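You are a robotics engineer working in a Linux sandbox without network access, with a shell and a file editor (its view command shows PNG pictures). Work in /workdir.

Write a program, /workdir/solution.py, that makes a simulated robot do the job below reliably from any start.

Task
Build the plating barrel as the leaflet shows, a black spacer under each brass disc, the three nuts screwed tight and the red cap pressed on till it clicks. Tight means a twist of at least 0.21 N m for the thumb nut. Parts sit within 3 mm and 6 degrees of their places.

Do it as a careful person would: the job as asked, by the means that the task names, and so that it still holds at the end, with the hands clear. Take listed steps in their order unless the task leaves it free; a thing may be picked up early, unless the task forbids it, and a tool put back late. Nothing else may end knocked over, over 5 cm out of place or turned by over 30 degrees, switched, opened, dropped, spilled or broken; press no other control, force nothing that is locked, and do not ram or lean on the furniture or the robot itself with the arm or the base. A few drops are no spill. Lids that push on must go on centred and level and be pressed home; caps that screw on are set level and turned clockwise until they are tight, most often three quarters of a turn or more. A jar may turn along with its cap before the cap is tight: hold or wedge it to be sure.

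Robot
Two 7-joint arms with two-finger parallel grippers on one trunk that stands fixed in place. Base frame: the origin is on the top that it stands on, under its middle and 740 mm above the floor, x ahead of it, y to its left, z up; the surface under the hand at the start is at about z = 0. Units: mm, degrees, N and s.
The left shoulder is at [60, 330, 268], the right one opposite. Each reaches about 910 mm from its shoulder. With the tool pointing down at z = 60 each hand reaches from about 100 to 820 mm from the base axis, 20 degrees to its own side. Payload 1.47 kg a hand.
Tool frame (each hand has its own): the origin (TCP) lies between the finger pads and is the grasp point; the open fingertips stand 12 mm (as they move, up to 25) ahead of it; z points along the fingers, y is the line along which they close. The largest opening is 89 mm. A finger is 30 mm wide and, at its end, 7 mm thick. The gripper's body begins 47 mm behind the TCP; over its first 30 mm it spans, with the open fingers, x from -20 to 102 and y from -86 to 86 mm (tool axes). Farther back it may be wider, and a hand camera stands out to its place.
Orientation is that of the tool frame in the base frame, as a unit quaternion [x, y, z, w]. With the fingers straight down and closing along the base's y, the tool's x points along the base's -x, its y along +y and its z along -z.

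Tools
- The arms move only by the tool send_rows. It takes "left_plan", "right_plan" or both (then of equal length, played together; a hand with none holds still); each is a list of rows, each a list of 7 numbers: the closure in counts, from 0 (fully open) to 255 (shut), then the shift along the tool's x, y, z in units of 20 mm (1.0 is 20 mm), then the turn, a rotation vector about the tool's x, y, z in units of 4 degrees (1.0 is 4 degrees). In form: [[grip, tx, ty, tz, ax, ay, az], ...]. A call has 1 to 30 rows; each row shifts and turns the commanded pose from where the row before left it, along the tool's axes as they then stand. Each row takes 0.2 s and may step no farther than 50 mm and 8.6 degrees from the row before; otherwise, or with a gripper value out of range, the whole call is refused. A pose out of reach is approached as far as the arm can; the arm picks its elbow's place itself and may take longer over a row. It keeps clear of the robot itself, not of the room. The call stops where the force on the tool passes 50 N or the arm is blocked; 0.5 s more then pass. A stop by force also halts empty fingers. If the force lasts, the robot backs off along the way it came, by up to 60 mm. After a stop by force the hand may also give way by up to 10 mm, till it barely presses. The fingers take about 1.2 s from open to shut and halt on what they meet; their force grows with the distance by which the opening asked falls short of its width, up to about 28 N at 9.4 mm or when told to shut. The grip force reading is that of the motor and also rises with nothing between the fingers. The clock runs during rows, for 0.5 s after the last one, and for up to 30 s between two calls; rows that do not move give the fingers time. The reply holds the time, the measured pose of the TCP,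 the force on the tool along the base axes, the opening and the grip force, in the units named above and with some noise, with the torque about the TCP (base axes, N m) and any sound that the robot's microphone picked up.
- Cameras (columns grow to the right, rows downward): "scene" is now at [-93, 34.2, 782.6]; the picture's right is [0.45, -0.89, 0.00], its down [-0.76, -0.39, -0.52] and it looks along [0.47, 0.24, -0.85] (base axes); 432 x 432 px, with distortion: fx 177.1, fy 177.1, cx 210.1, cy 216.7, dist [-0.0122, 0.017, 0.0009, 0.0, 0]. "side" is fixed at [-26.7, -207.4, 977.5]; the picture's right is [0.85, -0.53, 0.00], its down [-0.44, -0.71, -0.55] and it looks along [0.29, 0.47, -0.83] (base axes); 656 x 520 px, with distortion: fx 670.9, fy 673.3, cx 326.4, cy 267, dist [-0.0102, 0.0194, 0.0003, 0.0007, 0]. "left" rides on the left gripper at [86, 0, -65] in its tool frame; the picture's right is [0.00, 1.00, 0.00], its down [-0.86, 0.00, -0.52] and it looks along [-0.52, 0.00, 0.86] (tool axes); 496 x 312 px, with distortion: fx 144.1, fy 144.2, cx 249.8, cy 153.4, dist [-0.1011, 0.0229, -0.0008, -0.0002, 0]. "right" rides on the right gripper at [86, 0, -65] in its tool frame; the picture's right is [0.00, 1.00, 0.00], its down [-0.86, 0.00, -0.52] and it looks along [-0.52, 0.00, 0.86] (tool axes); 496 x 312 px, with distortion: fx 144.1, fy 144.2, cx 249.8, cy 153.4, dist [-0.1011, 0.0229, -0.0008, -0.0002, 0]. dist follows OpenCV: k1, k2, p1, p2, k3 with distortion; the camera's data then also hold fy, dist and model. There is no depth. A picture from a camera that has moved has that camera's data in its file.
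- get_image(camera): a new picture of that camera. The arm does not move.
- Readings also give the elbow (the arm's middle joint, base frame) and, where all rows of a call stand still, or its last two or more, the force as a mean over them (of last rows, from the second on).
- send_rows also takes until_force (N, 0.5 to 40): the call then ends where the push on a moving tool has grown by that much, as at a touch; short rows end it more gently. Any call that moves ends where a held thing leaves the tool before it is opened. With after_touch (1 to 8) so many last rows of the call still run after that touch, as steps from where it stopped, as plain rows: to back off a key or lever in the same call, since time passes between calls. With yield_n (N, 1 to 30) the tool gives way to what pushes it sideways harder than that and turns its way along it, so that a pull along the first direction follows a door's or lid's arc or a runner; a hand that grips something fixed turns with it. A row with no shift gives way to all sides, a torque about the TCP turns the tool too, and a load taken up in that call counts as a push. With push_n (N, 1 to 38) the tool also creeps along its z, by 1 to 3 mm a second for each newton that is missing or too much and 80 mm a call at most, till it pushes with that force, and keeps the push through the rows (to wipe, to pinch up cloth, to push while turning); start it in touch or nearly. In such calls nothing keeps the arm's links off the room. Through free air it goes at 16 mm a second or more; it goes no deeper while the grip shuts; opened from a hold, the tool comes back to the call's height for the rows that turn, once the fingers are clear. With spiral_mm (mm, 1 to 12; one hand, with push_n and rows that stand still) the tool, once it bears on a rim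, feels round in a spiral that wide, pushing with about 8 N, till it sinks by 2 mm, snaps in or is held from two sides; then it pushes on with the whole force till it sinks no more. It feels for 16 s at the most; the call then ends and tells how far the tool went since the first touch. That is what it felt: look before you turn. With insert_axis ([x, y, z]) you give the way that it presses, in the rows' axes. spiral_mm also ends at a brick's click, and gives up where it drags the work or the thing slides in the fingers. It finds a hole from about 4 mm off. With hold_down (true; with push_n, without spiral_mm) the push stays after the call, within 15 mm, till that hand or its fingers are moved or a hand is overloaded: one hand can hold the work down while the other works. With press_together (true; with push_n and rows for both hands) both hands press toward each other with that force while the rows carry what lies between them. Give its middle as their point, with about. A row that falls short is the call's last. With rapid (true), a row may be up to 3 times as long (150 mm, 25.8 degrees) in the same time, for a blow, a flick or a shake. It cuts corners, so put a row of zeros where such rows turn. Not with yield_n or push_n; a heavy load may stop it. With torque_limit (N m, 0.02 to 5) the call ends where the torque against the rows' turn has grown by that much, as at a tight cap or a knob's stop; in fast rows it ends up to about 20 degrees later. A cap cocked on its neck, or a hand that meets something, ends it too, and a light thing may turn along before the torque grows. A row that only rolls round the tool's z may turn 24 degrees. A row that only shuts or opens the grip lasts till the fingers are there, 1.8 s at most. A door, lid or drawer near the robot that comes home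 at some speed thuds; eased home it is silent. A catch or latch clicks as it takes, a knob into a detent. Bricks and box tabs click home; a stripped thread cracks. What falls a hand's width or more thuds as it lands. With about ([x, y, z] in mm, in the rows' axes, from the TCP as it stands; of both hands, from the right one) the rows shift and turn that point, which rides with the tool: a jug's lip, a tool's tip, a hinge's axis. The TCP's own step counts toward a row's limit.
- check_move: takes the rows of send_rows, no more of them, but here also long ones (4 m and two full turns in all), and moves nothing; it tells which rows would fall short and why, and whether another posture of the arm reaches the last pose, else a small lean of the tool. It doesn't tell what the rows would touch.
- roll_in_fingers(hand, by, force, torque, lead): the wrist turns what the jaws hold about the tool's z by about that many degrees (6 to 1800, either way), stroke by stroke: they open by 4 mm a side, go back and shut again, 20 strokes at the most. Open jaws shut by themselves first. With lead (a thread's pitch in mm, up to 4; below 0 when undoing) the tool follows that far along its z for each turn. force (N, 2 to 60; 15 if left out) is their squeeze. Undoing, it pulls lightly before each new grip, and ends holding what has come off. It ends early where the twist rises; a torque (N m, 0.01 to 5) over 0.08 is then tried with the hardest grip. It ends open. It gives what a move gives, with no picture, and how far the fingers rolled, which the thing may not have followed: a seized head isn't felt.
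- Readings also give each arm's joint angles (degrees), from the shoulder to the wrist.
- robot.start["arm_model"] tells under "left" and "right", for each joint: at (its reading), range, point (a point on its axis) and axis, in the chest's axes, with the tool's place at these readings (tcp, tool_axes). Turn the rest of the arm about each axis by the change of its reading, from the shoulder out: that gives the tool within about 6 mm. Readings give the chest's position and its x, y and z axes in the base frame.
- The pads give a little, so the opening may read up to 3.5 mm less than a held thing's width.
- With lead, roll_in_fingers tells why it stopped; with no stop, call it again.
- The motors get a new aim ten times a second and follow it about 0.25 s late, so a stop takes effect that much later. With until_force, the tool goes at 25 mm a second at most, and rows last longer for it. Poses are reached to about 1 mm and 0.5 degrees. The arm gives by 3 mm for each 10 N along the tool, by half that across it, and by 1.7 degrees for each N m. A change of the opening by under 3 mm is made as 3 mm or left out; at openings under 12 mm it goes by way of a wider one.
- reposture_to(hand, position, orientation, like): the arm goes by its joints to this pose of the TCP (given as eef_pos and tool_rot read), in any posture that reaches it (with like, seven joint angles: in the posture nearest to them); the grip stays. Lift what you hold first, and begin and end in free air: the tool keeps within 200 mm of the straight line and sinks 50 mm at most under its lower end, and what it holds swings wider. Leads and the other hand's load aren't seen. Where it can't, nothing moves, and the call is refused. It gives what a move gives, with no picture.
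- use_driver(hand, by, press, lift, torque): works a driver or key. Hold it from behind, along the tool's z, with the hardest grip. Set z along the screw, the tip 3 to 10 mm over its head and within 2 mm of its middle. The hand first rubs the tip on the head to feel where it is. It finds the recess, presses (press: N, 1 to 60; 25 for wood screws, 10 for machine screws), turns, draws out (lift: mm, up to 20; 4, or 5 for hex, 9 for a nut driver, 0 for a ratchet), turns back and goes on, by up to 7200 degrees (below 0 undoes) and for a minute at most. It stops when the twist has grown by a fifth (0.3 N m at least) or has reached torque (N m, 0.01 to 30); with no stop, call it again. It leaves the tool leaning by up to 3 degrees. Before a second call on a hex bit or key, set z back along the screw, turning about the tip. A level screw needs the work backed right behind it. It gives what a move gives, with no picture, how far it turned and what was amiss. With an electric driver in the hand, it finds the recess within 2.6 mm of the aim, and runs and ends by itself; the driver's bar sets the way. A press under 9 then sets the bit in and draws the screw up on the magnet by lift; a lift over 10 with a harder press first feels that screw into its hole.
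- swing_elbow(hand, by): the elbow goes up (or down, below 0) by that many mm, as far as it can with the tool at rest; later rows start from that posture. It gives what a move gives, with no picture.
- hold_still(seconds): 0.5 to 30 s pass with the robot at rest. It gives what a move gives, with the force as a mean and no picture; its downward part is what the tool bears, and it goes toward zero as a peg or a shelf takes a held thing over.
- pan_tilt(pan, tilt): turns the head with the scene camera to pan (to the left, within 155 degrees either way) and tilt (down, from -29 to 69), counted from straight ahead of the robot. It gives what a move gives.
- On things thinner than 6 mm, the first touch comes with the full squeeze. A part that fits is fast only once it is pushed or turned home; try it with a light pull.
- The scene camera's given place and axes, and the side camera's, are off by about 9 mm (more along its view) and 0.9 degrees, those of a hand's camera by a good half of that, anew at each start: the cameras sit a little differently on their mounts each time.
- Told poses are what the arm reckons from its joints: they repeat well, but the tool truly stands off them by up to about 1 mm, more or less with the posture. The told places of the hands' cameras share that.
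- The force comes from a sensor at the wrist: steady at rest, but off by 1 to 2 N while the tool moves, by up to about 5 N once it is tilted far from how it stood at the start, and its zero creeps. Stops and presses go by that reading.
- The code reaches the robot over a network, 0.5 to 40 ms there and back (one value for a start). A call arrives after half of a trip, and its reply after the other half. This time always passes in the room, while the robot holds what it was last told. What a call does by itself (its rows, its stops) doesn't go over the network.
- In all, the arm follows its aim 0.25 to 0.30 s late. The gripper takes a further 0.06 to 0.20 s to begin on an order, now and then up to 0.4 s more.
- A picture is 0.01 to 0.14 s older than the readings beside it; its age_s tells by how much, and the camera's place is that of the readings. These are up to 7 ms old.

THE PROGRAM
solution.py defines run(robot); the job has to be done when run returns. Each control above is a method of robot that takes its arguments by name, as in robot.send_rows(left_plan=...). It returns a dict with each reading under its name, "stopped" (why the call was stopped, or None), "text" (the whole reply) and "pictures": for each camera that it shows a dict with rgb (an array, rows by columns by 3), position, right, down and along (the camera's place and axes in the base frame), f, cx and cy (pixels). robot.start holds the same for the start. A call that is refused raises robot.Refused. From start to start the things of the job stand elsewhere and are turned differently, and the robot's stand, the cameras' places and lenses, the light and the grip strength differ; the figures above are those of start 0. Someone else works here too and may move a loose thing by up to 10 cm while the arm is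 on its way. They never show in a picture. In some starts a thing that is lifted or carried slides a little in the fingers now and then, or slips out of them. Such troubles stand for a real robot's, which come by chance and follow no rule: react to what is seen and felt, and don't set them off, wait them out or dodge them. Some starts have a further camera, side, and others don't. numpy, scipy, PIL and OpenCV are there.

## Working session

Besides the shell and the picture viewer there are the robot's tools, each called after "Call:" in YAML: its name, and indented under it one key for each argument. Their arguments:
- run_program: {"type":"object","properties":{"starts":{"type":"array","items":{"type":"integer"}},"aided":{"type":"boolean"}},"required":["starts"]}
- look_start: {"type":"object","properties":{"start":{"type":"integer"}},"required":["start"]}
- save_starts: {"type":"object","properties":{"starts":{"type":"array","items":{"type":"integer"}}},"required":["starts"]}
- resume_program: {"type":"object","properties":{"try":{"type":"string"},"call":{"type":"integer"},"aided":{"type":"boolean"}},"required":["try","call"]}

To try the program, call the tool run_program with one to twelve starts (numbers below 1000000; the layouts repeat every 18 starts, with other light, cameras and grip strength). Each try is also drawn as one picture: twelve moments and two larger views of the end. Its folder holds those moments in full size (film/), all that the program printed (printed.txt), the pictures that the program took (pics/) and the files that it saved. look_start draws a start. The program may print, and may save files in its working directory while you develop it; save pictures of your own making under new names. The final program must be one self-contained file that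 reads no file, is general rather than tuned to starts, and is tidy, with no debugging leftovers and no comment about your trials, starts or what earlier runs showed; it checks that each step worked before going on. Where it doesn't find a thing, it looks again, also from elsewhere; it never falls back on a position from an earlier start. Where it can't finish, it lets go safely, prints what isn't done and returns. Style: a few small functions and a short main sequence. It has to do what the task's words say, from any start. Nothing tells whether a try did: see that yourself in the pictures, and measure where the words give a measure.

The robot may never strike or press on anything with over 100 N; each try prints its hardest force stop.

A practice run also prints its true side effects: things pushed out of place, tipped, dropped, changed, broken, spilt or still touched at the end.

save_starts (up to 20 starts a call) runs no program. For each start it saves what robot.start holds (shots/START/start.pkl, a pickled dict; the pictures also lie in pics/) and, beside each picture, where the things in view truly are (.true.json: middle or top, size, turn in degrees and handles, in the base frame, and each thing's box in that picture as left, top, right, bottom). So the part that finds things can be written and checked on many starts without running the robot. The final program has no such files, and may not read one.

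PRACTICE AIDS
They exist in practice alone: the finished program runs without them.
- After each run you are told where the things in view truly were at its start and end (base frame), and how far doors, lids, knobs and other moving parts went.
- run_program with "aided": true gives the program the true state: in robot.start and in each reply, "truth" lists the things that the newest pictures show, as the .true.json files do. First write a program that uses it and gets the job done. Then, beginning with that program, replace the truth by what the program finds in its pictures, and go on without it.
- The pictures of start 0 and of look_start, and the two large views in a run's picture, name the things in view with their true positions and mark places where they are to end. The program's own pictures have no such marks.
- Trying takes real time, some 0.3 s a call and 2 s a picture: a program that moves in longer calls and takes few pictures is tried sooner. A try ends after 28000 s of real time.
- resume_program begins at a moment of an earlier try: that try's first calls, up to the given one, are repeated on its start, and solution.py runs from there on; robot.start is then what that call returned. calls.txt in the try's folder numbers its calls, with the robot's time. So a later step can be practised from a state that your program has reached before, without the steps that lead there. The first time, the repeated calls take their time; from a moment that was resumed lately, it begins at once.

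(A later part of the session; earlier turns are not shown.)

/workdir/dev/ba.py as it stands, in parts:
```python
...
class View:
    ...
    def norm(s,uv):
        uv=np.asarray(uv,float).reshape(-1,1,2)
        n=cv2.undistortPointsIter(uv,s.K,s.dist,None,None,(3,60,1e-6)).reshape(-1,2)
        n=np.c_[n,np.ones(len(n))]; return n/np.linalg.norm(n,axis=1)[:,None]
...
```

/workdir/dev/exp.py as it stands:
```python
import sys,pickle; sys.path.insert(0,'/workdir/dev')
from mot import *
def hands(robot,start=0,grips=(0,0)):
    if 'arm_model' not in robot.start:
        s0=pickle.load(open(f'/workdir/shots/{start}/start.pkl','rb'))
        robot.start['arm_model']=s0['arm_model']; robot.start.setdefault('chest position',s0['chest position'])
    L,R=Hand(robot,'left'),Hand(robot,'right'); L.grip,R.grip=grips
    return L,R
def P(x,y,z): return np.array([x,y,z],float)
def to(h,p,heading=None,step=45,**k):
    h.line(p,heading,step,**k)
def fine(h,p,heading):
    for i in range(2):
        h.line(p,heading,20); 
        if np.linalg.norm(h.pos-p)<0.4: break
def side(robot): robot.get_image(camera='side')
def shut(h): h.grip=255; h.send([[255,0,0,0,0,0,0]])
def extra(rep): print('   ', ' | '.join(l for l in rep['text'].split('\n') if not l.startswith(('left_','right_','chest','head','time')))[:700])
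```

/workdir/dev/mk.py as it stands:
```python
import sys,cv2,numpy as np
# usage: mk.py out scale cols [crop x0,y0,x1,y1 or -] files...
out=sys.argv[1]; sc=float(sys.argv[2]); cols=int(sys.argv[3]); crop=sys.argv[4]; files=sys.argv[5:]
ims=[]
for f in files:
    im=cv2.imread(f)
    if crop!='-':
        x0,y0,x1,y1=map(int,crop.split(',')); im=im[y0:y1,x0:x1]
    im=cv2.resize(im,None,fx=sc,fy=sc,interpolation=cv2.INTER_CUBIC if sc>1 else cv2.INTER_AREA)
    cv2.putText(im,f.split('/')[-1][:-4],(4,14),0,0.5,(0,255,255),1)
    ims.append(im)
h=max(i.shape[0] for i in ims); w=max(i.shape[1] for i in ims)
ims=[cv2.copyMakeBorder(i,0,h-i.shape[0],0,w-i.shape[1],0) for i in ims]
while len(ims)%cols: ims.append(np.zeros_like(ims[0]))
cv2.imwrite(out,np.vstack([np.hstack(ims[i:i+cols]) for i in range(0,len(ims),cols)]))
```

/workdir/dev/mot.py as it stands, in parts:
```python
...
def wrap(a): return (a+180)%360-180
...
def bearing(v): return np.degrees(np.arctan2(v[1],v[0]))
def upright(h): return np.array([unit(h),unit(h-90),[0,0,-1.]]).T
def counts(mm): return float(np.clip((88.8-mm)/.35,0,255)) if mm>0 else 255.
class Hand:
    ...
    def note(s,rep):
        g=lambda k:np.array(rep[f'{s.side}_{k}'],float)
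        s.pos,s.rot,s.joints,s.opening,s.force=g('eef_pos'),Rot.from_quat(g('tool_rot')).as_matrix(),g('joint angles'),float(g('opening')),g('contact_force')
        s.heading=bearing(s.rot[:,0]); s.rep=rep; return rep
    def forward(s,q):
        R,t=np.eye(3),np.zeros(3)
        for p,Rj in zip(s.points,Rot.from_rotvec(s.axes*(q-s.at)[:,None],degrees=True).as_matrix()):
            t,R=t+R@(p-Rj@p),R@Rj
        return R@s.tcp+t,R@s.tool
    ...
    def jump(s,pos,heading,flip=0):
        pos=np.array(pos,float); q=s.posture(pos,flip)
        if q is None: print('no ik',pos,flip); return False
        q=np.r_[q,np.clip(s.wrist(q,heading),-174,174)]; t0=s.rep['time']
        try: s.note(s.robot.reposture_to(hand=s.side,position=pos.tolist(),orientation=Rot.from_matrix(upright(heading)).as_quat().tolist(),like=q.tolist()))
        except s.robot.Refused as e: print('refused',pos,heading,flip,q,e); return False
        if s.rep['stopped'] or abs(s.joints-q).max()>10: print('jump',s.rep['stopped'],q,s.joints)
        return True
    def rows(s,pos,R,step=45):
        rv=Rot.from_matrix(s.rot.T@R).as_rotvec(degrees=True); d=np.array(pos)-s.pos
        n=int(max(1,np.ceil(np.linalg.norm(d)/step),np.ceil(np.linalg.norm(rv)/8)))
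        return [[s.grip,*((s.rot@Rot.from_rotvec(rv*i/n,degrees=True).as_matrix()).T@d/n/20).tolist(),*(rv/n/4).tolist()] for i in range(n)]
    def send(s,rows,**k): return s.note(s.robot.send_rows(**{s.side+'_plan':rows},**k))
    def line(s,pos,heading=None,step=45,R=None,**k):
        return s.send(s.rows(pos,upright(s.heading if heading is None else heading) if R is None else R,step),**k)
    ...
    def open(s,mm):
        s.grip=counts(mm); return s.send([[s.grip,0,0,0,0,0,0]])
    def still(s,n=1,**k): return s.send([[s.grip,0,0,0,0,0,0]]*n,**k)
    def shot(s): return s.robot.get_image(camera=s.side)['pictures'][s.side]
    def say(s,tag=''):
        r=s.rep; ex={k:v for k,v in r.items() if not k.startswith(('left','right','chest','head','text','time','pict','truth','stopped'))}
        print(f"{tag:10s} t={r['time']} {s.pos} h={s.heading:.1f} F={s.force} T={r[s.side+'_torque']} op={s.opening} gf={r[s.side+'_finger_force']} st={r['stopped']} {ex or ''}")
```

View /workdir/view/a.png

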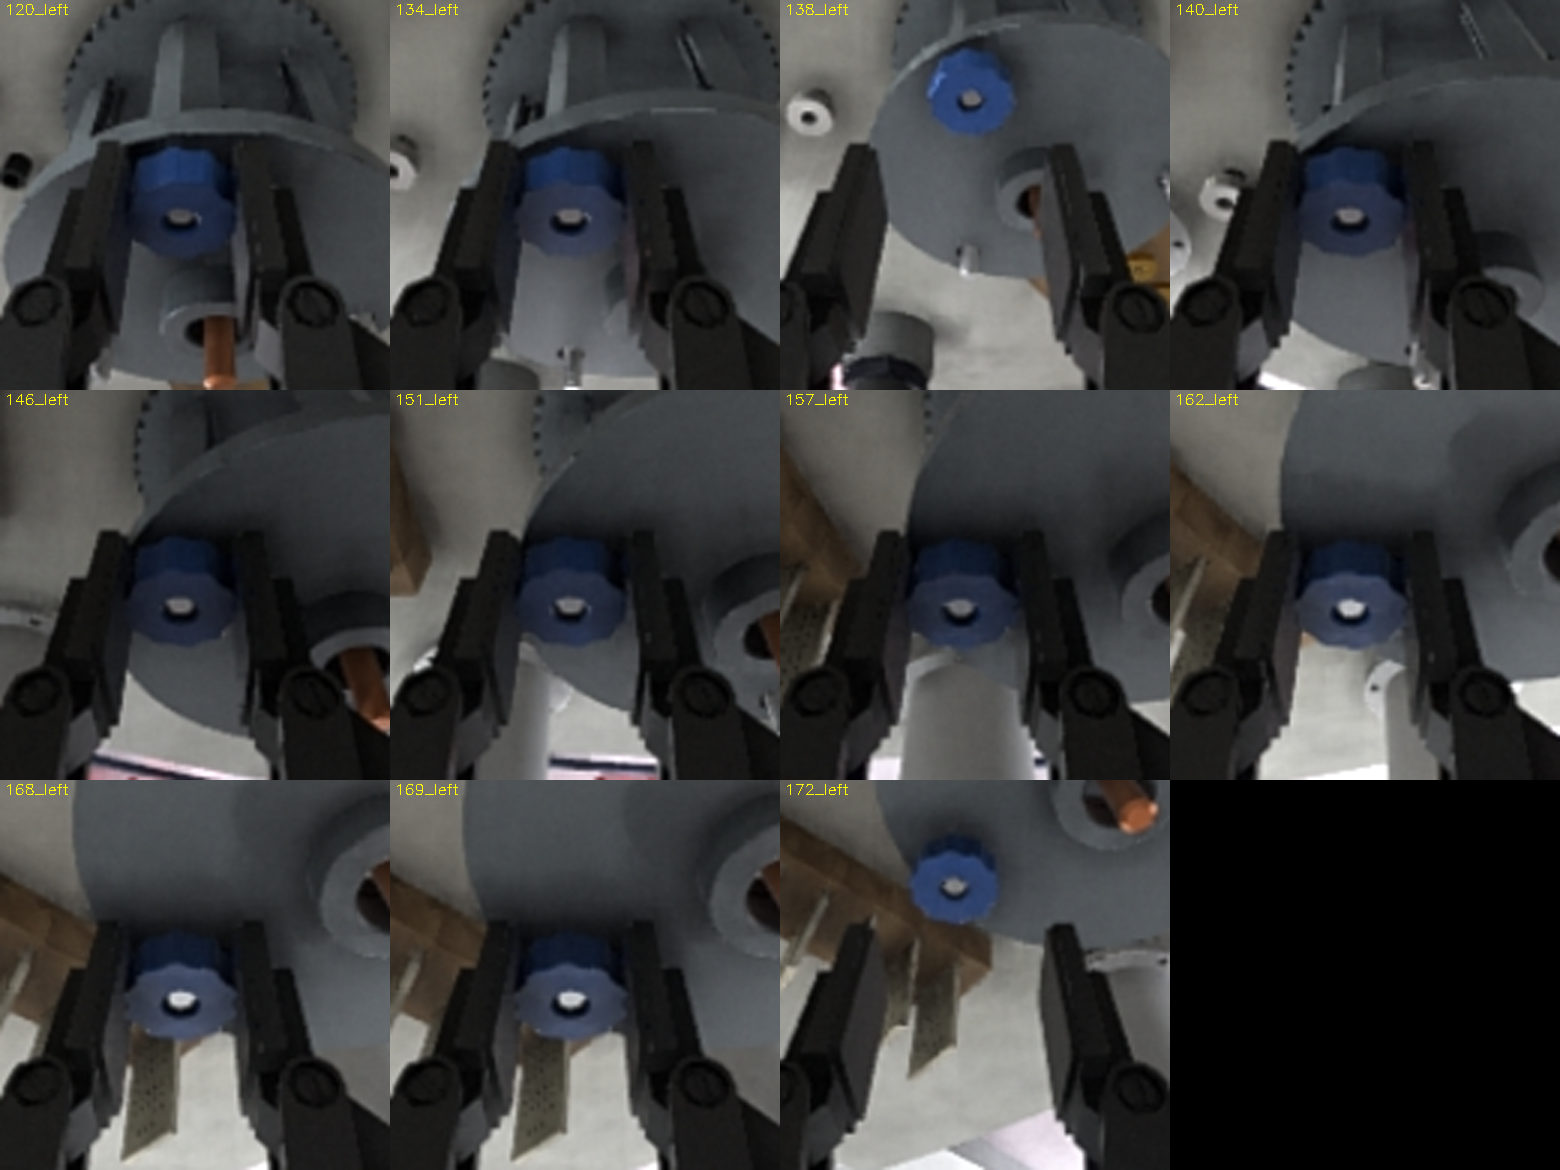

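```bash
cd /workdir; cat > solution.py <<'E'
import sys; sys.path.insert(0,'/workdir/dev')
from exp import *
def run(robot):
    L,R=hands(robot,0,(255,0))
    robot.start.pop('arm_model'); L.note(robot.start)
    def tell(tag): print(f"{tag:8s} t={L.rep['time']} {L.pos} h={L.heading:.1f} F={L.force} T={L.rep['left_torque']} op={L.opening} {(L.rep['stopped'] or '')[:60]} {L.rep.get('heard','')}")
    def roll(deg,rate,**k):
        n=int(np.ceil(abs(deg)/rate)); L.send([[L.grip,0,0,0,0,0,deg/n/4]]*n,**k)
    L.open(40); L.line(P(301,299.4,147),77); shut(L); tell('start')
    roll(240,8,torque_limit=0.08); tell('seat'); L.shot()
    L.still(3); tell('rest')
    L.still(5,push_n=20); tell('push')
    for i in range(24):
        L.send([[255,0,0,0,0,0,.75],[255,0,0,0,0,0,0],[255,0,0,0,0,0,0]],push_n=20 if i<12 else 30); tell('twist')
        if i%4==3: L.shot()
    L.shot(); L.open(44); L.line(L.pos+[0,0,60]); L.shot()
E
```

```text
(no output)
```

Call:
resume_program:
  try: "014_start0"
  call: 97

```text
start 0: the program ran to its end; ended at 174 s after 41 calls; force stops 0; side effects: none; picture: runs/016_start0/film.png
truly, at the start (base frame, mm): barrel gear wheel middle [300.0, 238.0, 65.0], turned -91.0 degrees; punched panel middle [197.0, 415.0, 53.0], turned -77.0 degrees; punched panel middle [230.0, 423.0, 53.0], turned -77.0 degrees; punched panel middle [263.0, 431.0, 53.0], turned -77.0 degrees; punched panel middle [296.0, 438.0, 53.0], turned -77.0 degrees; punched panel middle [329.0, 446.0, 53.0], turned -77.0 degrees; punched panel middle [363.0, 454.0, 53.0], turned -77.0 degrees; contact rod middle [350.0, 55.0, 74.0], turned -90.0 degrees; spacer middle [432.0, 322.0, 8.0], turned -93.0 degrees; contact disc middle [429.0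, 268.0, 4.0], turned -123.0 degrees; spacer middle [447.0, 171.0, 8.0], turned 116.0 degrees; contact disc middle [288.0, -1.0, 22.0], turned -90.0 degrees; spacer middle [170.0, 223.0, 8.0], turned -7.0 degrees; contact disc middle [288.0, -57.0, 22.0], turned -90.0 degrees; end plate middle [237.0, 614.0, 12.0], turned 161.0 degrees; bearing bush middle [161.0, 284.0, 11.0], turned -16.0 degrees
truly, at the end (base frame, mm): barrel gear wheel middle [294.0, 247.0, 65.0], turned -107.0 degrees; punched panel middle [197.0, 415.0, 53.0], turned -77.0 degrees; punched panel middle [230.0, 423.0, 53.0], turned -77.0 degrees; punched panel middle [263.0, 431.0, 53.0], turned -77.0 degrees; punched panel middle [296.0, 438.0, 53.0], turned -77.0 degrees; punched panel middle [329.0, 446.0, 53.0], turned -77.0 degrees; punched panel middle [363.0, 454.0, 53.0], turned -77.0 degrees; contact rod middle [294.0, 247.0, 82.0], turned -106.0 degrees; spacer middle [432.0, 322.0, 8.0], turned -93.0 degrees; contact disc middle [429.0, 268.0, 4.0], turned -123.0 degrees; spacer middle [447.0, 171.0, 8.0], turned 116.0 degrees; contact disc middle [288.0, -1.0, 22.0], turned -90.0 degrees; spacer middle [170.0, 223.0, 8.0], turned -7.0 degrees; contact disc middle [288.0, -57.0, 22.0], turned -90.0 degrees; end plate middle [293.0, 248.0, 119.0], turned 133.0 degrees; bearing bush middle [161.0, 284.0, 11.0], turned -16.0 degrees
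e amount 
rest     t=141.7 [301.4 299.8 146.5] h=-62.2 F=[-0.3 -0.5  0.1] T=[0.04, -0.04, -0.05] op=30.0  
push     t=143.3 [302.2 299.8 145.8] h=-62.0 F=[-8.  -0.5 19.7] T=[-0.01, 0.2, 0.04] op=30.0  
twist    t=144.4 [302.3 299.7 145.4] h=-64.9 F=[-7.3 -0.3 18.8] T=[-0.03, 0.16, 0.07] op=30.0  
twist    t=145.5 [302.8 299.8 144.9] h=-67.6 F=[-8.2  0.3 20. ] T=[-0.01, 0.21, 0.08] op=30.0  
twist    t=146.7 [302.9 299.3 143.8] h=-70.9 F=[-8.2 -0.3 20. ] T=[-0.01, 0.23, 0.08] op=30.0  
twist    t=147.8 [303.2 299.4 143.3] h=-74.1 F=[-8.7  0.  20.3] T=[-0.04, 0.16, -0.05] op=30.0  
twist    t=149.0 [303.4 299.3 143.1] h=-76.8 F=[-8.  -0.2 19.6] T=[0.0, 0.21, 0.12] op=30.0  
twist    t=150.1 [303.5 299.4 142.8] h=-79.6 F=[-5.7  1.5 18.6] T=[0.05, 0.14, 0.12] op=30.0  
twist    t=151.3 [303.4 299.3 141.5] h=-82.9 F=[-5.4  0.7 18.4] T=[0.02, 0.15, 0.12] op=30.0  
twist    t=152.4 [303.5 299.  141.5] h=-85.4 F=[-4.4 -1.8 20.5] T=[0.16, 0.48, 0.29] op=29.5  
twist    t=153.6 [303.9 299.1 141.5] h=-88.5 F=[-4.9 -2.6 20.4] T=[0.17, 0.35, 0.35] op=29.5  
twist    t=154.7 [304.4 298.8 141.4] h=-91.3 F=[-5.7 -2.4 21. ] T=[0.21, 0.27, 0.29] op=29.5  
twist    t=155.8 [304.9 299.1 141.4] h=-94.5 F=[-1.7 -1.3 19.2] T=[0.21, 0.47, 0.23] op=29.2  
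twist    t=157.0 [304.9 298.8 141.4] h=-97.2 F=[-3.5 -1.4 21.4] T=[0.18, 0.28, 0.32] op=29.2  
twist    t=158.1 [305.6 299.3 141.5] h=-100.0 F=[-10.2  -0.3  33. ] T=[0.33, 0.6, 0.47] op=29.5  
twist    t=159.3 [306.5 299.2 141.6] h=-103.2 F=[-5.4 -2.1 30.3] T=[0.08, 0.61, 0.42] op=29.5  
twist    t=160.4 [306.6 299.1 141.6] h=-106.3 F=[-5.  -2.1 29.9] T=[0.07, 0.58, 0.44] op=29.5  
twist    t=161.5 [306.7 299.2 141.6] h=-109.1 F=[-4.8 -1.6 30.2] T=[0.22, 0.66, 0.43] op=29.5  
twist    t=162.7 [306.7 299.  141.6] h=-112.3 F=[-5.6 -2.7 30.4] T=[0.15, 0.37, 0.27] op=30.0  
twist    t=163.8 [306.5 298.8 141.6] h=-115.1 F=[-4.7 -2.6 30.1] T=[0.29, 0.61, 0.37] op=30.0  
twist    t=165.0 [306.  298.6 141.5] h=-118.4 F=[-4.8 -1.8 29.9] T=[0.23, 0.5, 0.33] op=30.0  
twist    t=166.1 [306.4 299.  141.5] h=-121.2 F=[-3.4 -1.4 27.6] T=[0.09, 0.55, 0.41] op=29.5  
twist    t=167.3 [305.8 298.7 141.5] h=-124.3 F=[-5.4 -4.1 28.6] T=[0.21, 0.71, 0.32] op=29.5  
twist    t=168.4 [306.1 299.1 141.5] h=-127.2 F=[-4.7 -1.9 28.6] T=[0.19, 0.52, 0.51] op=29.5  
twist    t=169.6 [305.5 298.9 141.5] h=-130.1 F=[-7.1 -2.8 29.3] T=[0.19, 0.42, 0.55] op=29.2  
twist    t=170.7 [306.1 299.6 141.4] h=-133.2 F=[-6.1  1.9 29.1] T=[-0.13, 0.32, 0.51] op=29.2
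```

```bash
cd /workdir; cat runs/016_start0/printed.txt | cut -c1-200; python dev/mk.py view/a.png 3 4 185,130,315,260 $(ls runs/016_start0/pics/*_left.png | tail -9)
```

```text
start    t=136.3 [300.8 299.3 147.1] h=76.8 F=[0.8 0.1 0.4] T=[0.0, -0.03, 0.01] op=30.0  
seat     t=140.6 [301.4 299.8 146.5] h=-62.3 F=[-0.2 -0.5  0. ] T=[0.02, -0.06, -0.09] op=30.0 stopped in row 19 (left hand): the torque grew by the amount 
rest     t=141.7 [301.4 299.8 146.5] h=-62.2 F=[-0.3 -0.5  0.1] T=[0.04, -0.04, -0.05] op=30.0  
push     t=143.3 [302.2 299.8 145.8] h=-62.0 F=[-8.  -0.5 19.7] T=[-0.01, 0.2, 0.04] op=30.0  
twist    t=144.4 [302.3 299.7 145.4] h=-64.9 F=[-7.3 -0.3 18.8] T=[-0.03, 0.16, 0.07] op=30.0  
twist    t=145.5 [302.8 299.8 144.9] h=-67.6 F=[-8.2  0.3 20. ] T=[-0.01, 0.21, 0.08] op=30.0  
twist    t=146.7 [302.9 299.3 143.8] h=-70.9 F=[-8.2 -0.3 20. ] T=[-0.01, 0.23, 0.08] op=30.0  
twist    t=147.8 [303.2 299.4 143.3] h=-74.1 F=[-8.7  0.  20.3] T=[-0.04, 0.16, -0.05] op=30.0  
twist    t=149.0 [303.4 299.3 143.1] h=-76.8 F=[-8.  -0.2 19.6] T=[0.0, 0.21, 0.12] op=30.0  
twist    t=150.1 [303.5 299.4 142.8] h=-79.6 F=[-5.7  1.5 18.6] T=[0.05, 0.14, 0.12] op=30.0  
twist    t=151.3 [303.4 299.3 141.5] h=-82.9 F=[-5.4  0.7 18.4] T=[0.02, 0.15, 0.12] op=30.0  
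twist    t=152.4 [303.5 299.  141.5] h=-85.4 F=[-4.4 -1.8 20.5] T=[0.16, 0.48, 0.29] op=29.5  
twist    t=153.6 [303.9 299.1 141.5] h=-88.5 F=[-4.9 -2.6 20.4] T=[0.17, 0.35, 0.35] op=29.5  
twist    t=154.7 [304.4 298.8 141.4] h=-91.3 F=[-5.7 -2.4 21. ] T=[0.21, 0.27, 0.29] op=29.5  
twist    t=155.8 [304.9 299.1 141.4] h=-94.5 F=[-1.7 -1.3 19.2] T=[0.21, 0.47, 0.23] op=29.2  
twist    t=157.0 [304.9 298.8 141.4] h=-97.2 F=[-3.5 -1.4 21.4] T=[0.18, 0.28, 0.32] op=29.2  
twist    t=158.1 [305.6 299.3 141.5] h=-100.0 F=[-10.2  -0.3  33. ] T=[0.33, 0.6, 0.47] op=29.5  
twist    t=159.3 [306.5 299.2 141.6] h=-103.2 F=[-5.4 -2.1 30.3] T=[0.08, 0.61, 0.42] op=29.5  
twist    t=160.4 [306.6 299.1 141.6] h=-106.3 F=[-5.  -2.1 29.9] T=[0.07, 0.58, 0.44] op=29.5  
twist    t=161.5 [306.7 299.2 141.6] h=-109.1 F=[-4.8 -1.6 30.2] T=[0.22, 0.66, 0.43] op=29.5  
twist    t=162.7 [306.7 299.  141.6] h=-112.3 F=[-5.6 -2.7 30.4] T=[0.15, 0.37, 0.27] op=30.0  
twist    t=163.8 [306.5 298.8 141.6] h=-115.1 F=[-4.7 -2.6 30.1] T=[0.29, 0.61, 0.37] op=30.0  
twist    t=165.0 [306.  298.6 141.5] h=-118.4 F=[-4.8 -1.8 29.9] T=[0.23, 0.5, 0.33] op=30.0  
twist    t=166.1 [306.4 299.  141.5] h=-121.2 F=[-3.4 -1.4 27.6] T=[0.09, 0.55, 0.41] op=29.5  
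twist    t=167.3 [305.8 298.7 141.5] h=-124.3 F=[-5.4 -4.1 28.6] T=[0.21, 0.71, 0.32] op=29.5  
twist    t=168.4 [306.1 299.1 141.5] h=-127.2 F=[-4.7 -1.9 28.6] T=[0.19, 0.52, 0.51] op=29.5  
twist    t=169.6 [305.5 298.9 141.5] h=-130.1 F=[-7.1 -2.8 29.3] T=[0.19, 0.42, 0.55] op=29.2  
twist    t=170.7 [306.1 299.6 141.4] h=-133.2 F=[-6.1  1.9 29.1] T=[-0.13, 0.32, 0.51] op=29.2  
```

```bash
cd /workdir; python dev/mk.py view/a.png 0.8 4 - $(for i in 0 1 2 3 4 5 6 7 8 9 10 11 12 13 14 15 16 17; do ls shots/$i/pics/*_left.png; done)
```

```text
(no output)
```

View /workdir/view/a.png

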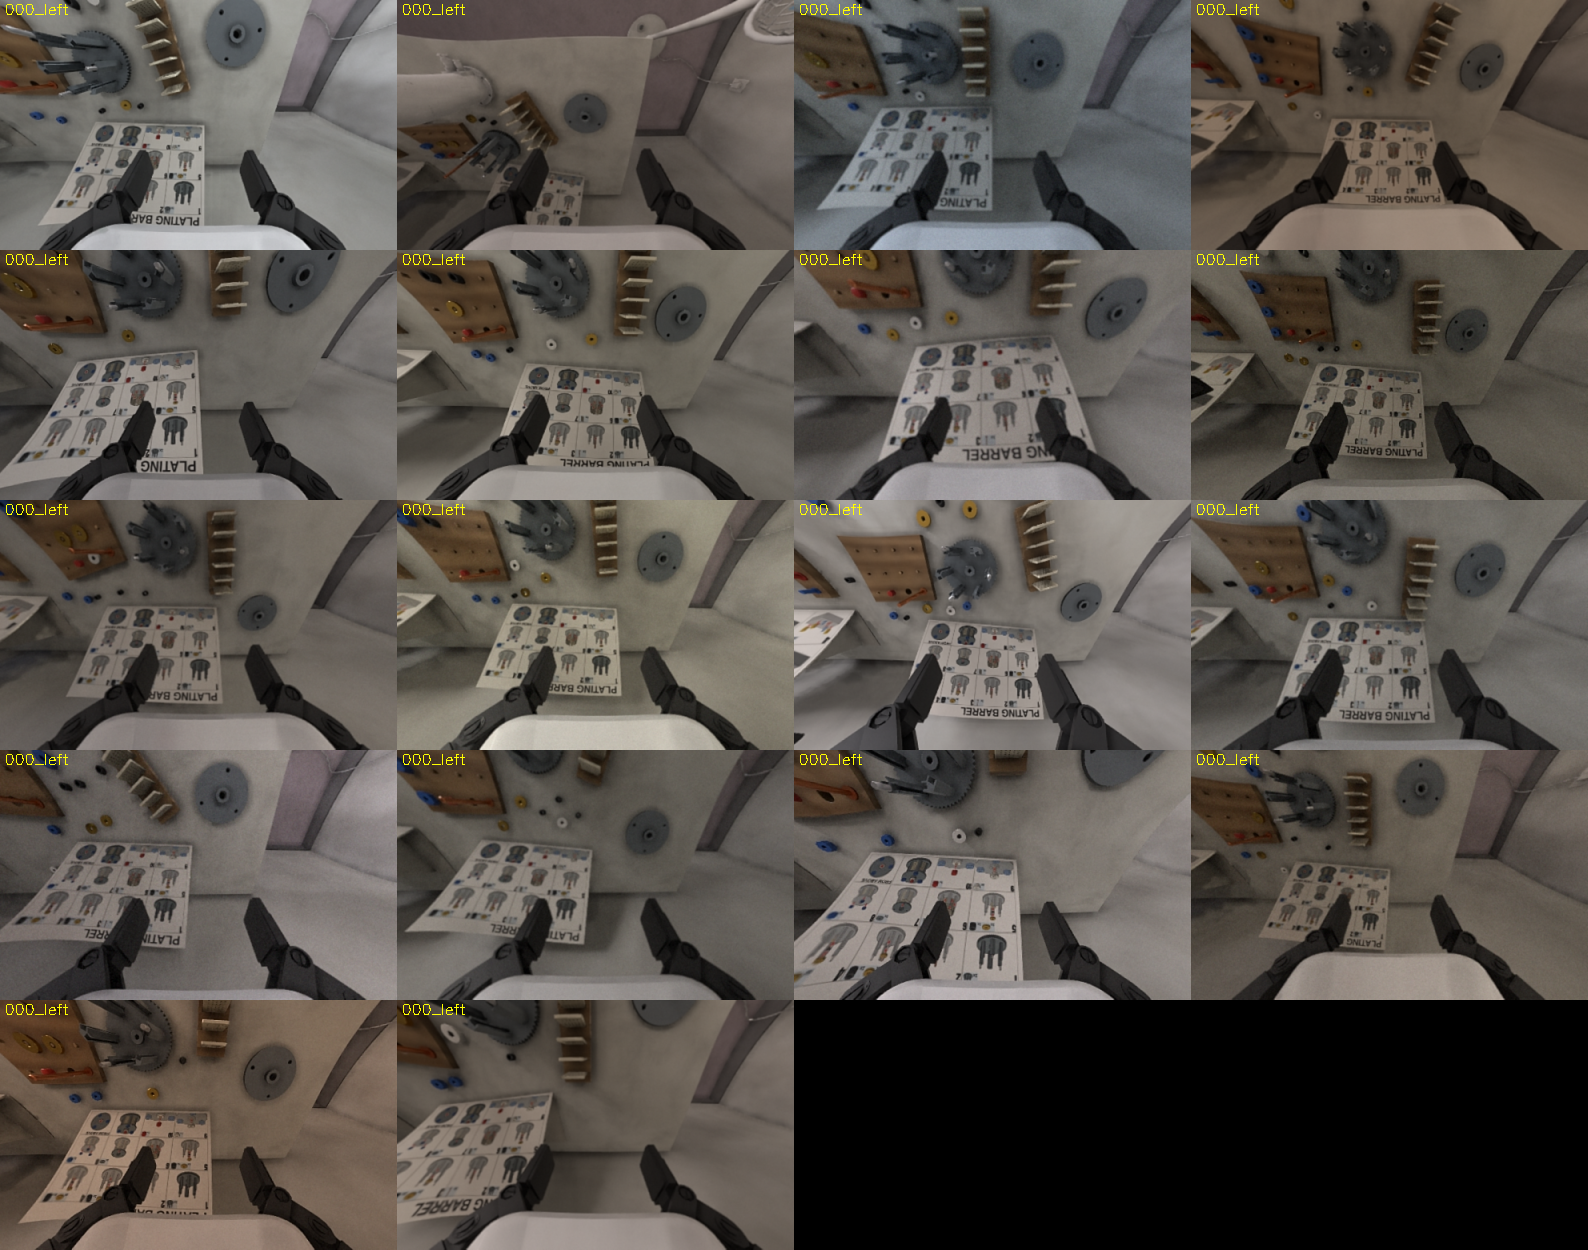

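```bash
cd /workdir; cat >> dev/exp.py <<'E'
def leaned(h,lean): return upright(h)@Rot.from_euler('y',-lean,degrees=True).as_matrix()
def ik(s,pos,R):
    d=pos-247*R[:,2]-s.shoulder; reach=np.hypot(*d[:2])-76; dist=np.hypot(reach,d[2])
    if not 100<dist<645: return None
    dist=max(dist,140)
    lean=90-np.degrees(np.arctan2(d[2],reach)+np.arccos((297.7**2+dist**2-351.2**2)/(2*297.7*dist)))-10.2
    bend=180-np.degrees(np.arccos((297.7**2+351.2**2-dist**2)/(2*297.7*351.2)))+22.9
    seed=np.array([s.sense*bearing(d),lean,0,bend,0,180-bend-lean,wrap(-s.sense*(bearing(R[:,0])-bearing(d)))])
    def miss(q):
        p,Q=s.forward(q); return np.r_[p-pos,200*(Q-R).ravel(),.01*q[2]]
    lo,hi=s.limits[:,0]+2,s.limits[:,1]-2
    o=least_squares(miss,np.clip(seed,lo+.1,hi-.1),bounds=(lo,hi),max_nfev=30,xtol=1e-4)
    return o.x if np.linalg.norm(o.fun[:12])<1 else None
def leap(s,pos,R):
    pos=np.array(pos,float); q=ik(s,pos,R)
    if q is None: print('no ik',pos); return False
    try: s.note(s.robot.reposture_to(hand=s.side,position=pos.tolist(),orientation=Rot.from_matrix(R).as_quat().tolist(),like=q.tolist()))
    except s.robot.Refused as e: print('refused',pos,q,e); return False
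    return True
def chk(s,pos,R): return s.robot.check_move(**{s.side+'_plan':s.rows(pos,R,10 if np.linalg.norm(pos-s.pos)<290 else 20)})['text'][:230]
E
cat > solution.py <<'E'
import sys; sys.path.insert(0,'/workdir/dev')
from exp import *
def run(robot):
    L,R=hands(robot,0,(counts(50),0))
    W=P(300,238,0); B=P(161,284,0)
    L.jump(W+[0,0,240],-60); L.open(46)
    for h in (-25,-65,15,-90):
        for lean in (12,18,24,30):
            Q=leaned(h,lean)
            if leap(L,B+[0,0,200],Q): print(h,lean,L.joints,chk(L,B+[0,0,36],Q),chk(L,B+[0,0,27],Q)[-90:])
    Q=leaned(-65,24); leap(L,B+[0,0,200],Q); L.line(B+[0,0,100],R=Q); L.shot()
    g=B+[0,0,18]-14*Q[:,2]
    L.line(g,R=Q,step=10,until_force=8); L.say('at'); print(L.joints); L.shot(); side(robot); shut(L); L.say('shut'); L.shot()
    L.line(g+[0,0,160],R=Q); N=P(200,120,0); leap(L,g-B+N+[0,0,160],Q); L.line(g-B+N+[0,0,15],R=Q); L.line(g-B+N-[0,0,3],R=Q,step=4,until_force=4); L.say('put')
    L.open(46); L.line(L.pos+[0,0,100],R=Q); L.jump(N+[0,0,130],0); L.shot()
    L.line(N+[0,0,36],0); shut(L); L.say('shut'); L.shot()
    L.line(N+[0,0,220],0); L.jump(W+[0,0,220],0); L.line(W+[0,0,195],0); L.shot()
    L.line(W+[0,0,165],0,step=3,until_force=6); L.say('thread'); L.shot()
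    L.line(W+[0,0,130],0,step=3,until_force=6); L.say('down'); L.shot(); L.open(46); L.line(W+[0,0,220],0); L.shot()
    C=P(350,-57,0)
    L.open(34); L.jump(C+[0,0,200],90); L.line(C+[0,0,100],90); L.shot(); L.line(C+[0,0,50],90); shut(L); L.say('shut'); L.shot()
    L.line(C+[0,0,220],90); L.say('up'); L.shot(); L.jump(W+[0,0,220],0); L.line(W+[0,0,195],0); L.shot()
    L.line(W+[0,0,150],0,step=3,until_force=4); L.say('touch'); L.shot()
    for f in (6,10,14,18,22,26,30):
        L.still(4,push_n=f); L.say(f'push {f}')
    L.shot(); L.open(34); L.line(W+[0,0,220],0); L.shot(); side(robot)
E
```

```text
(no output)
```

Call:
resume_program:
  try: "012_start0"
  call: 45

```text
start 0: the program ran to its end; ended at 122 s after 104 calls; force stops 0; side effects: none; picture: runs/017_start0/film.png
truly, at the start (base frame, mm): barrel gear wheel middle [300.0, 238.0, 65.0], turned -91.0 degrees; punched panel middle [197.0, 415.0, 53.0], turned -77.0 degrees; punched panel middle [230.0, 423.0, 53.0], turned -77.0 degrees; punched panel middle [263.0, 431.0, 53.0], turned -77.0 degrees; punched panel middle [296.0, 438.0, 53.0], turned -77.0 degrees; punched panel middle [329.0, 446.0, 53.0], turned -77.0 degrees; punched panel middle [363.0, 454.0, 53.0], turned -77.0 degrees; contact rod middle [350.0, 55.0, 74.0], turned -90.0 degrees; spacer middle [432.0, 322.0, 8.0], turned -93.0 degrees; contact disc middle [429.0, 268.0, 4.0], turned -123.0 degrees; spacer middle [447.0, 171.0, 8.0], turned 116.0 degrees; contact disc middle [288.0, -1.0, 22.0], turned -90.0 degrees; spacer middle [170.0, 223.0, 8.0], turned -7.0 degrees; contact disc middle [288.0, -57.0, 22.0], turned -90.0 degrees; end plate middle [237.0, 614.0, 12.0], turned 161.0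 degrees; bearing bush middle [161.0, 284.0, 11.0], turned -16.0 degrees
truly, at the end (base frame, mm): barrel gear wheel middle [300.0, 238.0, 65.0], turned -91.0 degrees; punched panel middle [197.0, 415.0, 53.0], turned -77.0 degrees; punched panel middle [230.0, 423.0, 53.0], turned -77.0 degrees; punched panel middle [263.0, 431.0, 53.0], turned -77.0 degrees; punched panel middle [296.0, 438.0, 53.0], turned -77.0 degrees; punched panel middle [329.0, 446.0, 53.0], turned -77.0 degrees; punched panel middle [363.0, 454.0, 53.0], turned -77.0 degrees; contact rod middle [300.0, 238.0, 82.0], turned -90.0 degrees; spacer middle [432.0, 322.0, 8.0], turned -93.0 degrees; contact disc middle [429.0, 268.0, 4.0], turned -123.0 degrees; spacer middle [447.0, 171.0, 8.0], turned 116.0 degrees; contact disc middle [288.0, 0.0, 22.0], turned -90.0 degrees; spacer middle [170.0, 223.0, 8.0], turned -7.0 degrees; contact disc middle [288.0, -56.0, 22.0], turned -90.0 degrees; end plate middle [301.0, 238.0, 119.0], turned 149.0 degrees; bearing bush middle [161.0, 284.0, 11.0], turned -16.0 degrees
 16, 17 (row 10: the arm would meet the robot's body; short by 10.0 mm and 0.0 degrees; no clear posture reaches the last pose from here) s body; short by 8.0 mm and 0.0 degrees; no clear posture reaches the last pose from here)
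at         t=69.8 [160.4 284.6 109.5] h=-64.9 F=[0.1 0.5 0.3] T=[-0.08, 0.0, 0.02] op=46.5 gf=0.0 st=None 
[ 43.4 -52.7  -0.3 176.   -9.1  79.3 -18.2]
shut       t=71.4 [160.4 284.5 109.4] h=-64.9 F=[0.  0.5 0.4] T=[-0.1, -0.01, 0.02] op=0.0 gf=22.8 st=None 
put        t=76.7 [202.6 114.4  28.4] h=-65.1 F=[0.1 0.6 0.3] T=[-0.09, 0.0, 0.02] op=0.0 gf=22.5 st=None 
shut       t=84.1 [200.1 119.8  36.5] h=-0.1 F=[0. 0. 0.] T=[0.0, 0.0, 0.0] op=0.0 gf=16.3 st=None 
thread     t=90.6 [300.5 237.9 172.1] h=-0.1 F=[ 0.  -0.3  0.3] T=[0.03, -0.01, 0.0] op=0.0 gf=16.9 st=stopped in row 11 (left hand): the force on the tool changed by as much as was asked; the commanded pose now lies on the row's line, as far along as the tool got 
down       t=91.8 [300.9 237.4 172.1] h=-0.1 F=[-0.2 -0.1  0.6] T=[0.01, -0.01, 0.0] op=0.0 gf=16.5 st=stopped in row 3 (left hand): the force on the tool changed by as much as was asked; the commanded pose now lies on the row's line, as far along as the tool got 
shut       t=102.6 [349.3 -57.3  49.8] h=89.8 F=[-0.1 -0.1  0. ] T=[0.01, -0.01, 0.01] op=18.8 gf=28.1 st=None 
up         t=103.9 [349.8 -56.4 219.6] h=90.3 F=[0.  0.  0.2] T=[0.0, 0.0, 0.0] op=18.8 gf=27.9 st=None 
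touch      t=110.1 [299.8 237.8 174.3] h=-0.3 F=[-0.3 -0.1 -1.3] T=[0.01, 0.02, 0.0] op=18.8 gf=28.2 st=stopped in row 9 (left hand): the force on the tool changed by as much as was asked; the commanded pose now lies on the row's line, as far along as the tool got {'heard': 'snap'}
push 6     t=111.5 [301.  237.3 171.4] h=-0.3 F=[-0.7  0.4  5.6] T=[0.06, 0.02, 0.0] op=18.8 gf=28.2 st=None 
push 10    t=112.8 [302.2 237.  171.7] h=-0.3 F=[-1.4  0.7 10.6] T=[0.09, 0.04, 0.01] op=18.8 gf=27.5 st=None 
push 14    t=114.2 [302.2 237.  171.7] h=-0.3 F=[-1.6  0.9 14.5] T=[0.11, 0.08, 0.02] op=18.8 gf=27.8 st=None 
push 18    t=115.5 [303.1 236.7 171.6] h=-0.3 F=[-1.4  1.  17.6] T=[0.11, 0.03, 0.01] op=18.8 gf=28.2 st=None 
push 22    t=116.8 [303.8 236.1 171.4] h=-0.3 F=[-1.2  0.9 20.9] T=[0.13, 0.0, 0.01] op=18.8 gf=27.2 st=None 
push 26    t=118.2 [305.1 235.9 171.7] h=-0.3 F=[-2.   1.5 26.4] T=[0.16, 0.07, 0.01] op=18.8 gf=28.1 st=None 
push 30    t=119.5 [305.7 236.  171.3] h=-0.3 F=[-1.8  1.  29.5] T=[0.1, 0.09, 0.01] op=18.8 gf=27.5 st=None
```

```bash
cd /workdir; cat runs/017_start0/printed.txt | cut -c1-330; python dev/mk.py view/a.png 1.6 4 125,40,375,290 $(ls runs/017_start0/pics/*_left.png | tail -16)
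```

```text
-25 12 [ 24.1 -71.4   0.3 166.6   0.1  96.7  -0.9] left hand would fall short: row 17 (row 17: joint 2, 4 at its end (1 is at the shoulder); short by 8.0 mm and 0.0 degrees; another posture of the arm reaches the last pose) ulder); short by 8.0 mm and 0.0 degrees; another posture of the arm reaches the last pose)
-25 18 [ 24.1 -62.6   0.7 163.9   0.3  96.7  -0.7] every row is in reach every row is in reach
-25 24 [ 24.  -54.6   0.8 161.3   0.3  97.2  -0.7] every row is in reach every row is in reach
-25 30 [ 19.5 -47.1   4.7 158.6   1.7  98.4  -3.6] every row is in reach every row is in reach
-65 12 [ 37.1 -74.5   0.1 167.7  -5.5  97.2 -28.2] left hand would fall short: row 10, 11, 12, 13, 14, 15, 16, 17 (row 10: the arm would meet the robot's body; short by 8.0 mm and 0.0 degrees; no clear posture reaches the last pose from here) s body; short by 8.0 mm and 0.0 degrees; another posture of the arm reaches the last po
-65 18 [ 41.  -66.4  -0.1 165.4  -7.2  97.5 -24.1] left hand would fall short: row 10, 11, 12, 13, 14, 15, 16, 17 (row 10: the arm would meet the robot's body; short by 7.0 mm and 0.0 degrees; no clear posture reaches the last pose from here; it does with the tool turned by [-14.0 s body; short by 6.0 mm and 0.0 degrees; another
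-65 24 [ 44.3 -58.5  -0.1 163.2  -8.5  97.9 -20.2] left hand would fall short: row 10, 11, 12, 13, 14, 15, 16, 17 (row 10: the arm would meet the robot's body; short by 6.0 mm and 0.0 degrees; no clear posture reaches the last pose from here; it does with the tool turned by [-27.0 s body; short by 6.0 mm and 0.0 degrees; another
-65 30 [ 44.3 -51.6   1.5 161.1  -8.6  98.6 -19.2] left hand would fall short: row 10, 11, 12, 13, 14, 15, 16, 17 (row 10: the arm would meet the robot's body; short by 5.0 mm and 0.0 degrees; no clear posture reaches the last pose from here) s body; short by 5.0 mm and 0.0 degrees; another posture of the arm reaches the last po
15 12 [ 11.4 -74.1   0.2 167.6   5.7  97.1  26.5] left hand would fall short: row 10, 11, 12, 13, 14, 15, 16, 17 (row 10: the arm would meet the robot's body; short by 8.0 mm and 0.0 degrees; no clear posture reaches the last pose from here) s body; short by 8.0 mm and 0.0 degrees; no clear posture reaches the last pose from her
15 18 [  7.7 -66.1   0.1 165.3   7.2  97.4  22.7] left hand would fall short: row 10, 11, 12, 13, 14, 15, 16, 17 (row 10: the arm would meet the robot's body; short by 8.0 mm and 0.0 degrees; no clear posture reaches the last pose from here) rees; no clear posture reaches the last pose from here; it does with the tool turned by 
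15 24 [  5.1 -58.4   0.3 163.    8.4  98.   19.9] left hand would fall short: row 10, 11, 12, 13, 14, 15, 16, 17 (row 10: the arm would meet the robot's body; short by 7.0 mm and 0.0 degrees; no clear posture reaches the last pose from here) s body; short by 7.0 mm and 0.0 degrees; no clear posture reaches the last pose from her
15 30 [  3.  -50.7   0.2 160.7   9.2  98.8  17.4] left hand would fall short: row 10, 11, 12, 13, 14, 15, 16, 17 (row 10: the arm would meet the robot's body; short by 6.0 mm and 0.0 degrees; no clear posture reaches the last pose from here) rees; no clear posture reaches the last pose from here; it does with the tool turned by 
refused [161. 284. 200.] [ 44.6 -79.    0.  169.1  -8.6  98.3 -46. ] it found no way there; nothing moved
-90 18 [ 50.3 -72.3   0.7 167.6 -10.8  98.6 -40.1] left hand would fall short: row 3, 4, 5, 6, 7, 8, 9, 10, 11, 12, 13, 14, 15, 16, 17 (row 3: the arm would meet the robot's body; short by 5.0 mm and 0.0 degrees; no clear posture reaches the last pose from here) s body; short by 5.0 mm and 0.0 degrees; no clear posture reaches t
-90 24 [ 54.9 -65.6   1.  166.  -12.6  99.3 -34.7] left hand would fall short: row 4, 10, 11, 12, 13, 14, 15, 16, 17 (row 4: the arm would meet the robot's body; short by 6.0 mm and 0.0 degrees; no clear posture reaches the last pose from here) s body; short by 6.0 mm and 0.0 degrees; no clear posture reaches the last pose from 
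-90 30 [ 55.3 -58.3   4.3 164.4 -12.5  99.3 -32.5] left hand would fall short: row 10, 11, 12, 13, 14, 15, 16, 17 (row 10: the arm would meet the robot's body; short by 10.0 mm and 0.0 degrees; no clear posture reaches the last pose from here) s body; short by 8.0 mm and 0.0 degrees; no clear posture reaches the last pose from h
at         t=69.8 [160.4 284.6 109.5] h=-64.9 F=[0.1 0.5 0.3] T=[-0.08, 0.0, 0.02] op=46.5 gf=0.0 st=None 
[ 43.4 -52.7  -0.3 176.   -9.1  79.3 -18.2]
shut       t=71.4 [160.4 284.5 109.4] h=-64.9 F=[0.  0.5 0.4] T=[-0.1, -0.01, 0.02] op=0.0 gf=22.8 st=None 
put        t=76.7 [202.6 114.4  28.4] h=-65.1 F=[0.1 0.6 0.3] T=[-0.09, 0.0, 0.02] op=0.0 gf=22.5 st=None 
shut       t=84.1 [200.1 119.8  36.5] h=-0.1 F=[0. 0. 0.] T=[0.0, 0.0, 0.0] op=0.0 gf=16.3 st=None 
thread     t=90.6 [300.5 237.9 172.1] h=-0.1 F=[ 0.  -0.3  0.3] T=[0.03, -0.01, 0.0] op=0.0 gf=16.9 st=stopped in row 11 (left hand): the force on the tool changed by as much as was asked; the commanded pose now lies on the row's line, as far along as the tool got 
down       t=91.8 [300.9 237.4 172.1] h=-0.1 F=[-0.2 -0.1  0.6] T=[0.01, -0.01, 0.0] op=0.0 gf=16.5 st=stopped in row 3 (left hand): the force on the tool changed by as much as was asked; the commanded pose now lies on the row's line, as far along as the tool got 
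shut       t=102.6 [349.3 -57.3  49.8] h=89.8 F=[-0.1 -0.1  0. ] T=[0.01, -0.01, 0.01] op=18.8 gf=28.1 st=None 
up         t=103.9 [349.8 -56.4 219.6] h=90.3 F=[0.  0.  0.2] T=[0.0, 0.0, 0.0] op=18.8 gf=27.9 st=None 
touch      t=110.1 [299.8 237.8 174.3] h=-0.3 F=[-0.3 -0.1 -1.3] T=[0.01, 0.02, 0.0] op=18.8 gf=28.2 st=stopped in row 9 (left hand): the force on the tool changed by as much as was asked; the commanded pose now lies on the row's line, as far along as the tool got {'heard': 'snap'}
push 6     t=111.5 [301.  237.3 171.4] h=-0.3 F=[-0.7  0.4  5.6] T=[0.06, 0.02, 0.0] op=18.8 gf=28.2 st=None 
push 10    t=112.8 [302.2 237.  171.7] h=-0.3 F=[-1.4  0.7 10.6] T=[0.09, 0.04, 0.01] op=18.8 gf=27.5 st=None 
push 14    t=114.2 [302.2 237.  171.7] h=-0.3 F=[-1.6  0.9 14.5] T=[0.11, 0.08, 0.02] op=18.8 gf=27.8 st=None 
push 18    t=115.5 [303.1 236.7 171.6] h=-0.3 F=[-1.4  1.  17.6] T=[0.11, 0.03, 0.01] op=18.8 gf=28.2 st=None 
push 22    t=116.8 [303.8 236.1 171.4] h=-0.3 F=[-1.2  0.9 20.9] T=[0.13, 0.0, 0.01] op=18.8 gf=27.2 st=None 
push 26    t=118.2 [305.1 235.9 171.7] h=-0.3 F=[-2.   1.5 26.4] T=[0.16, 0.07, 0.01] op=18.8 gf=28.1 st=None 
push 30    t=119.5 [305.7 236.  171.3] h=-0.3 F=[-1.8  1.  29.5] T=[0.1, 0.09, 0.01] op=18.8 gf=27.5 st=None 
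```

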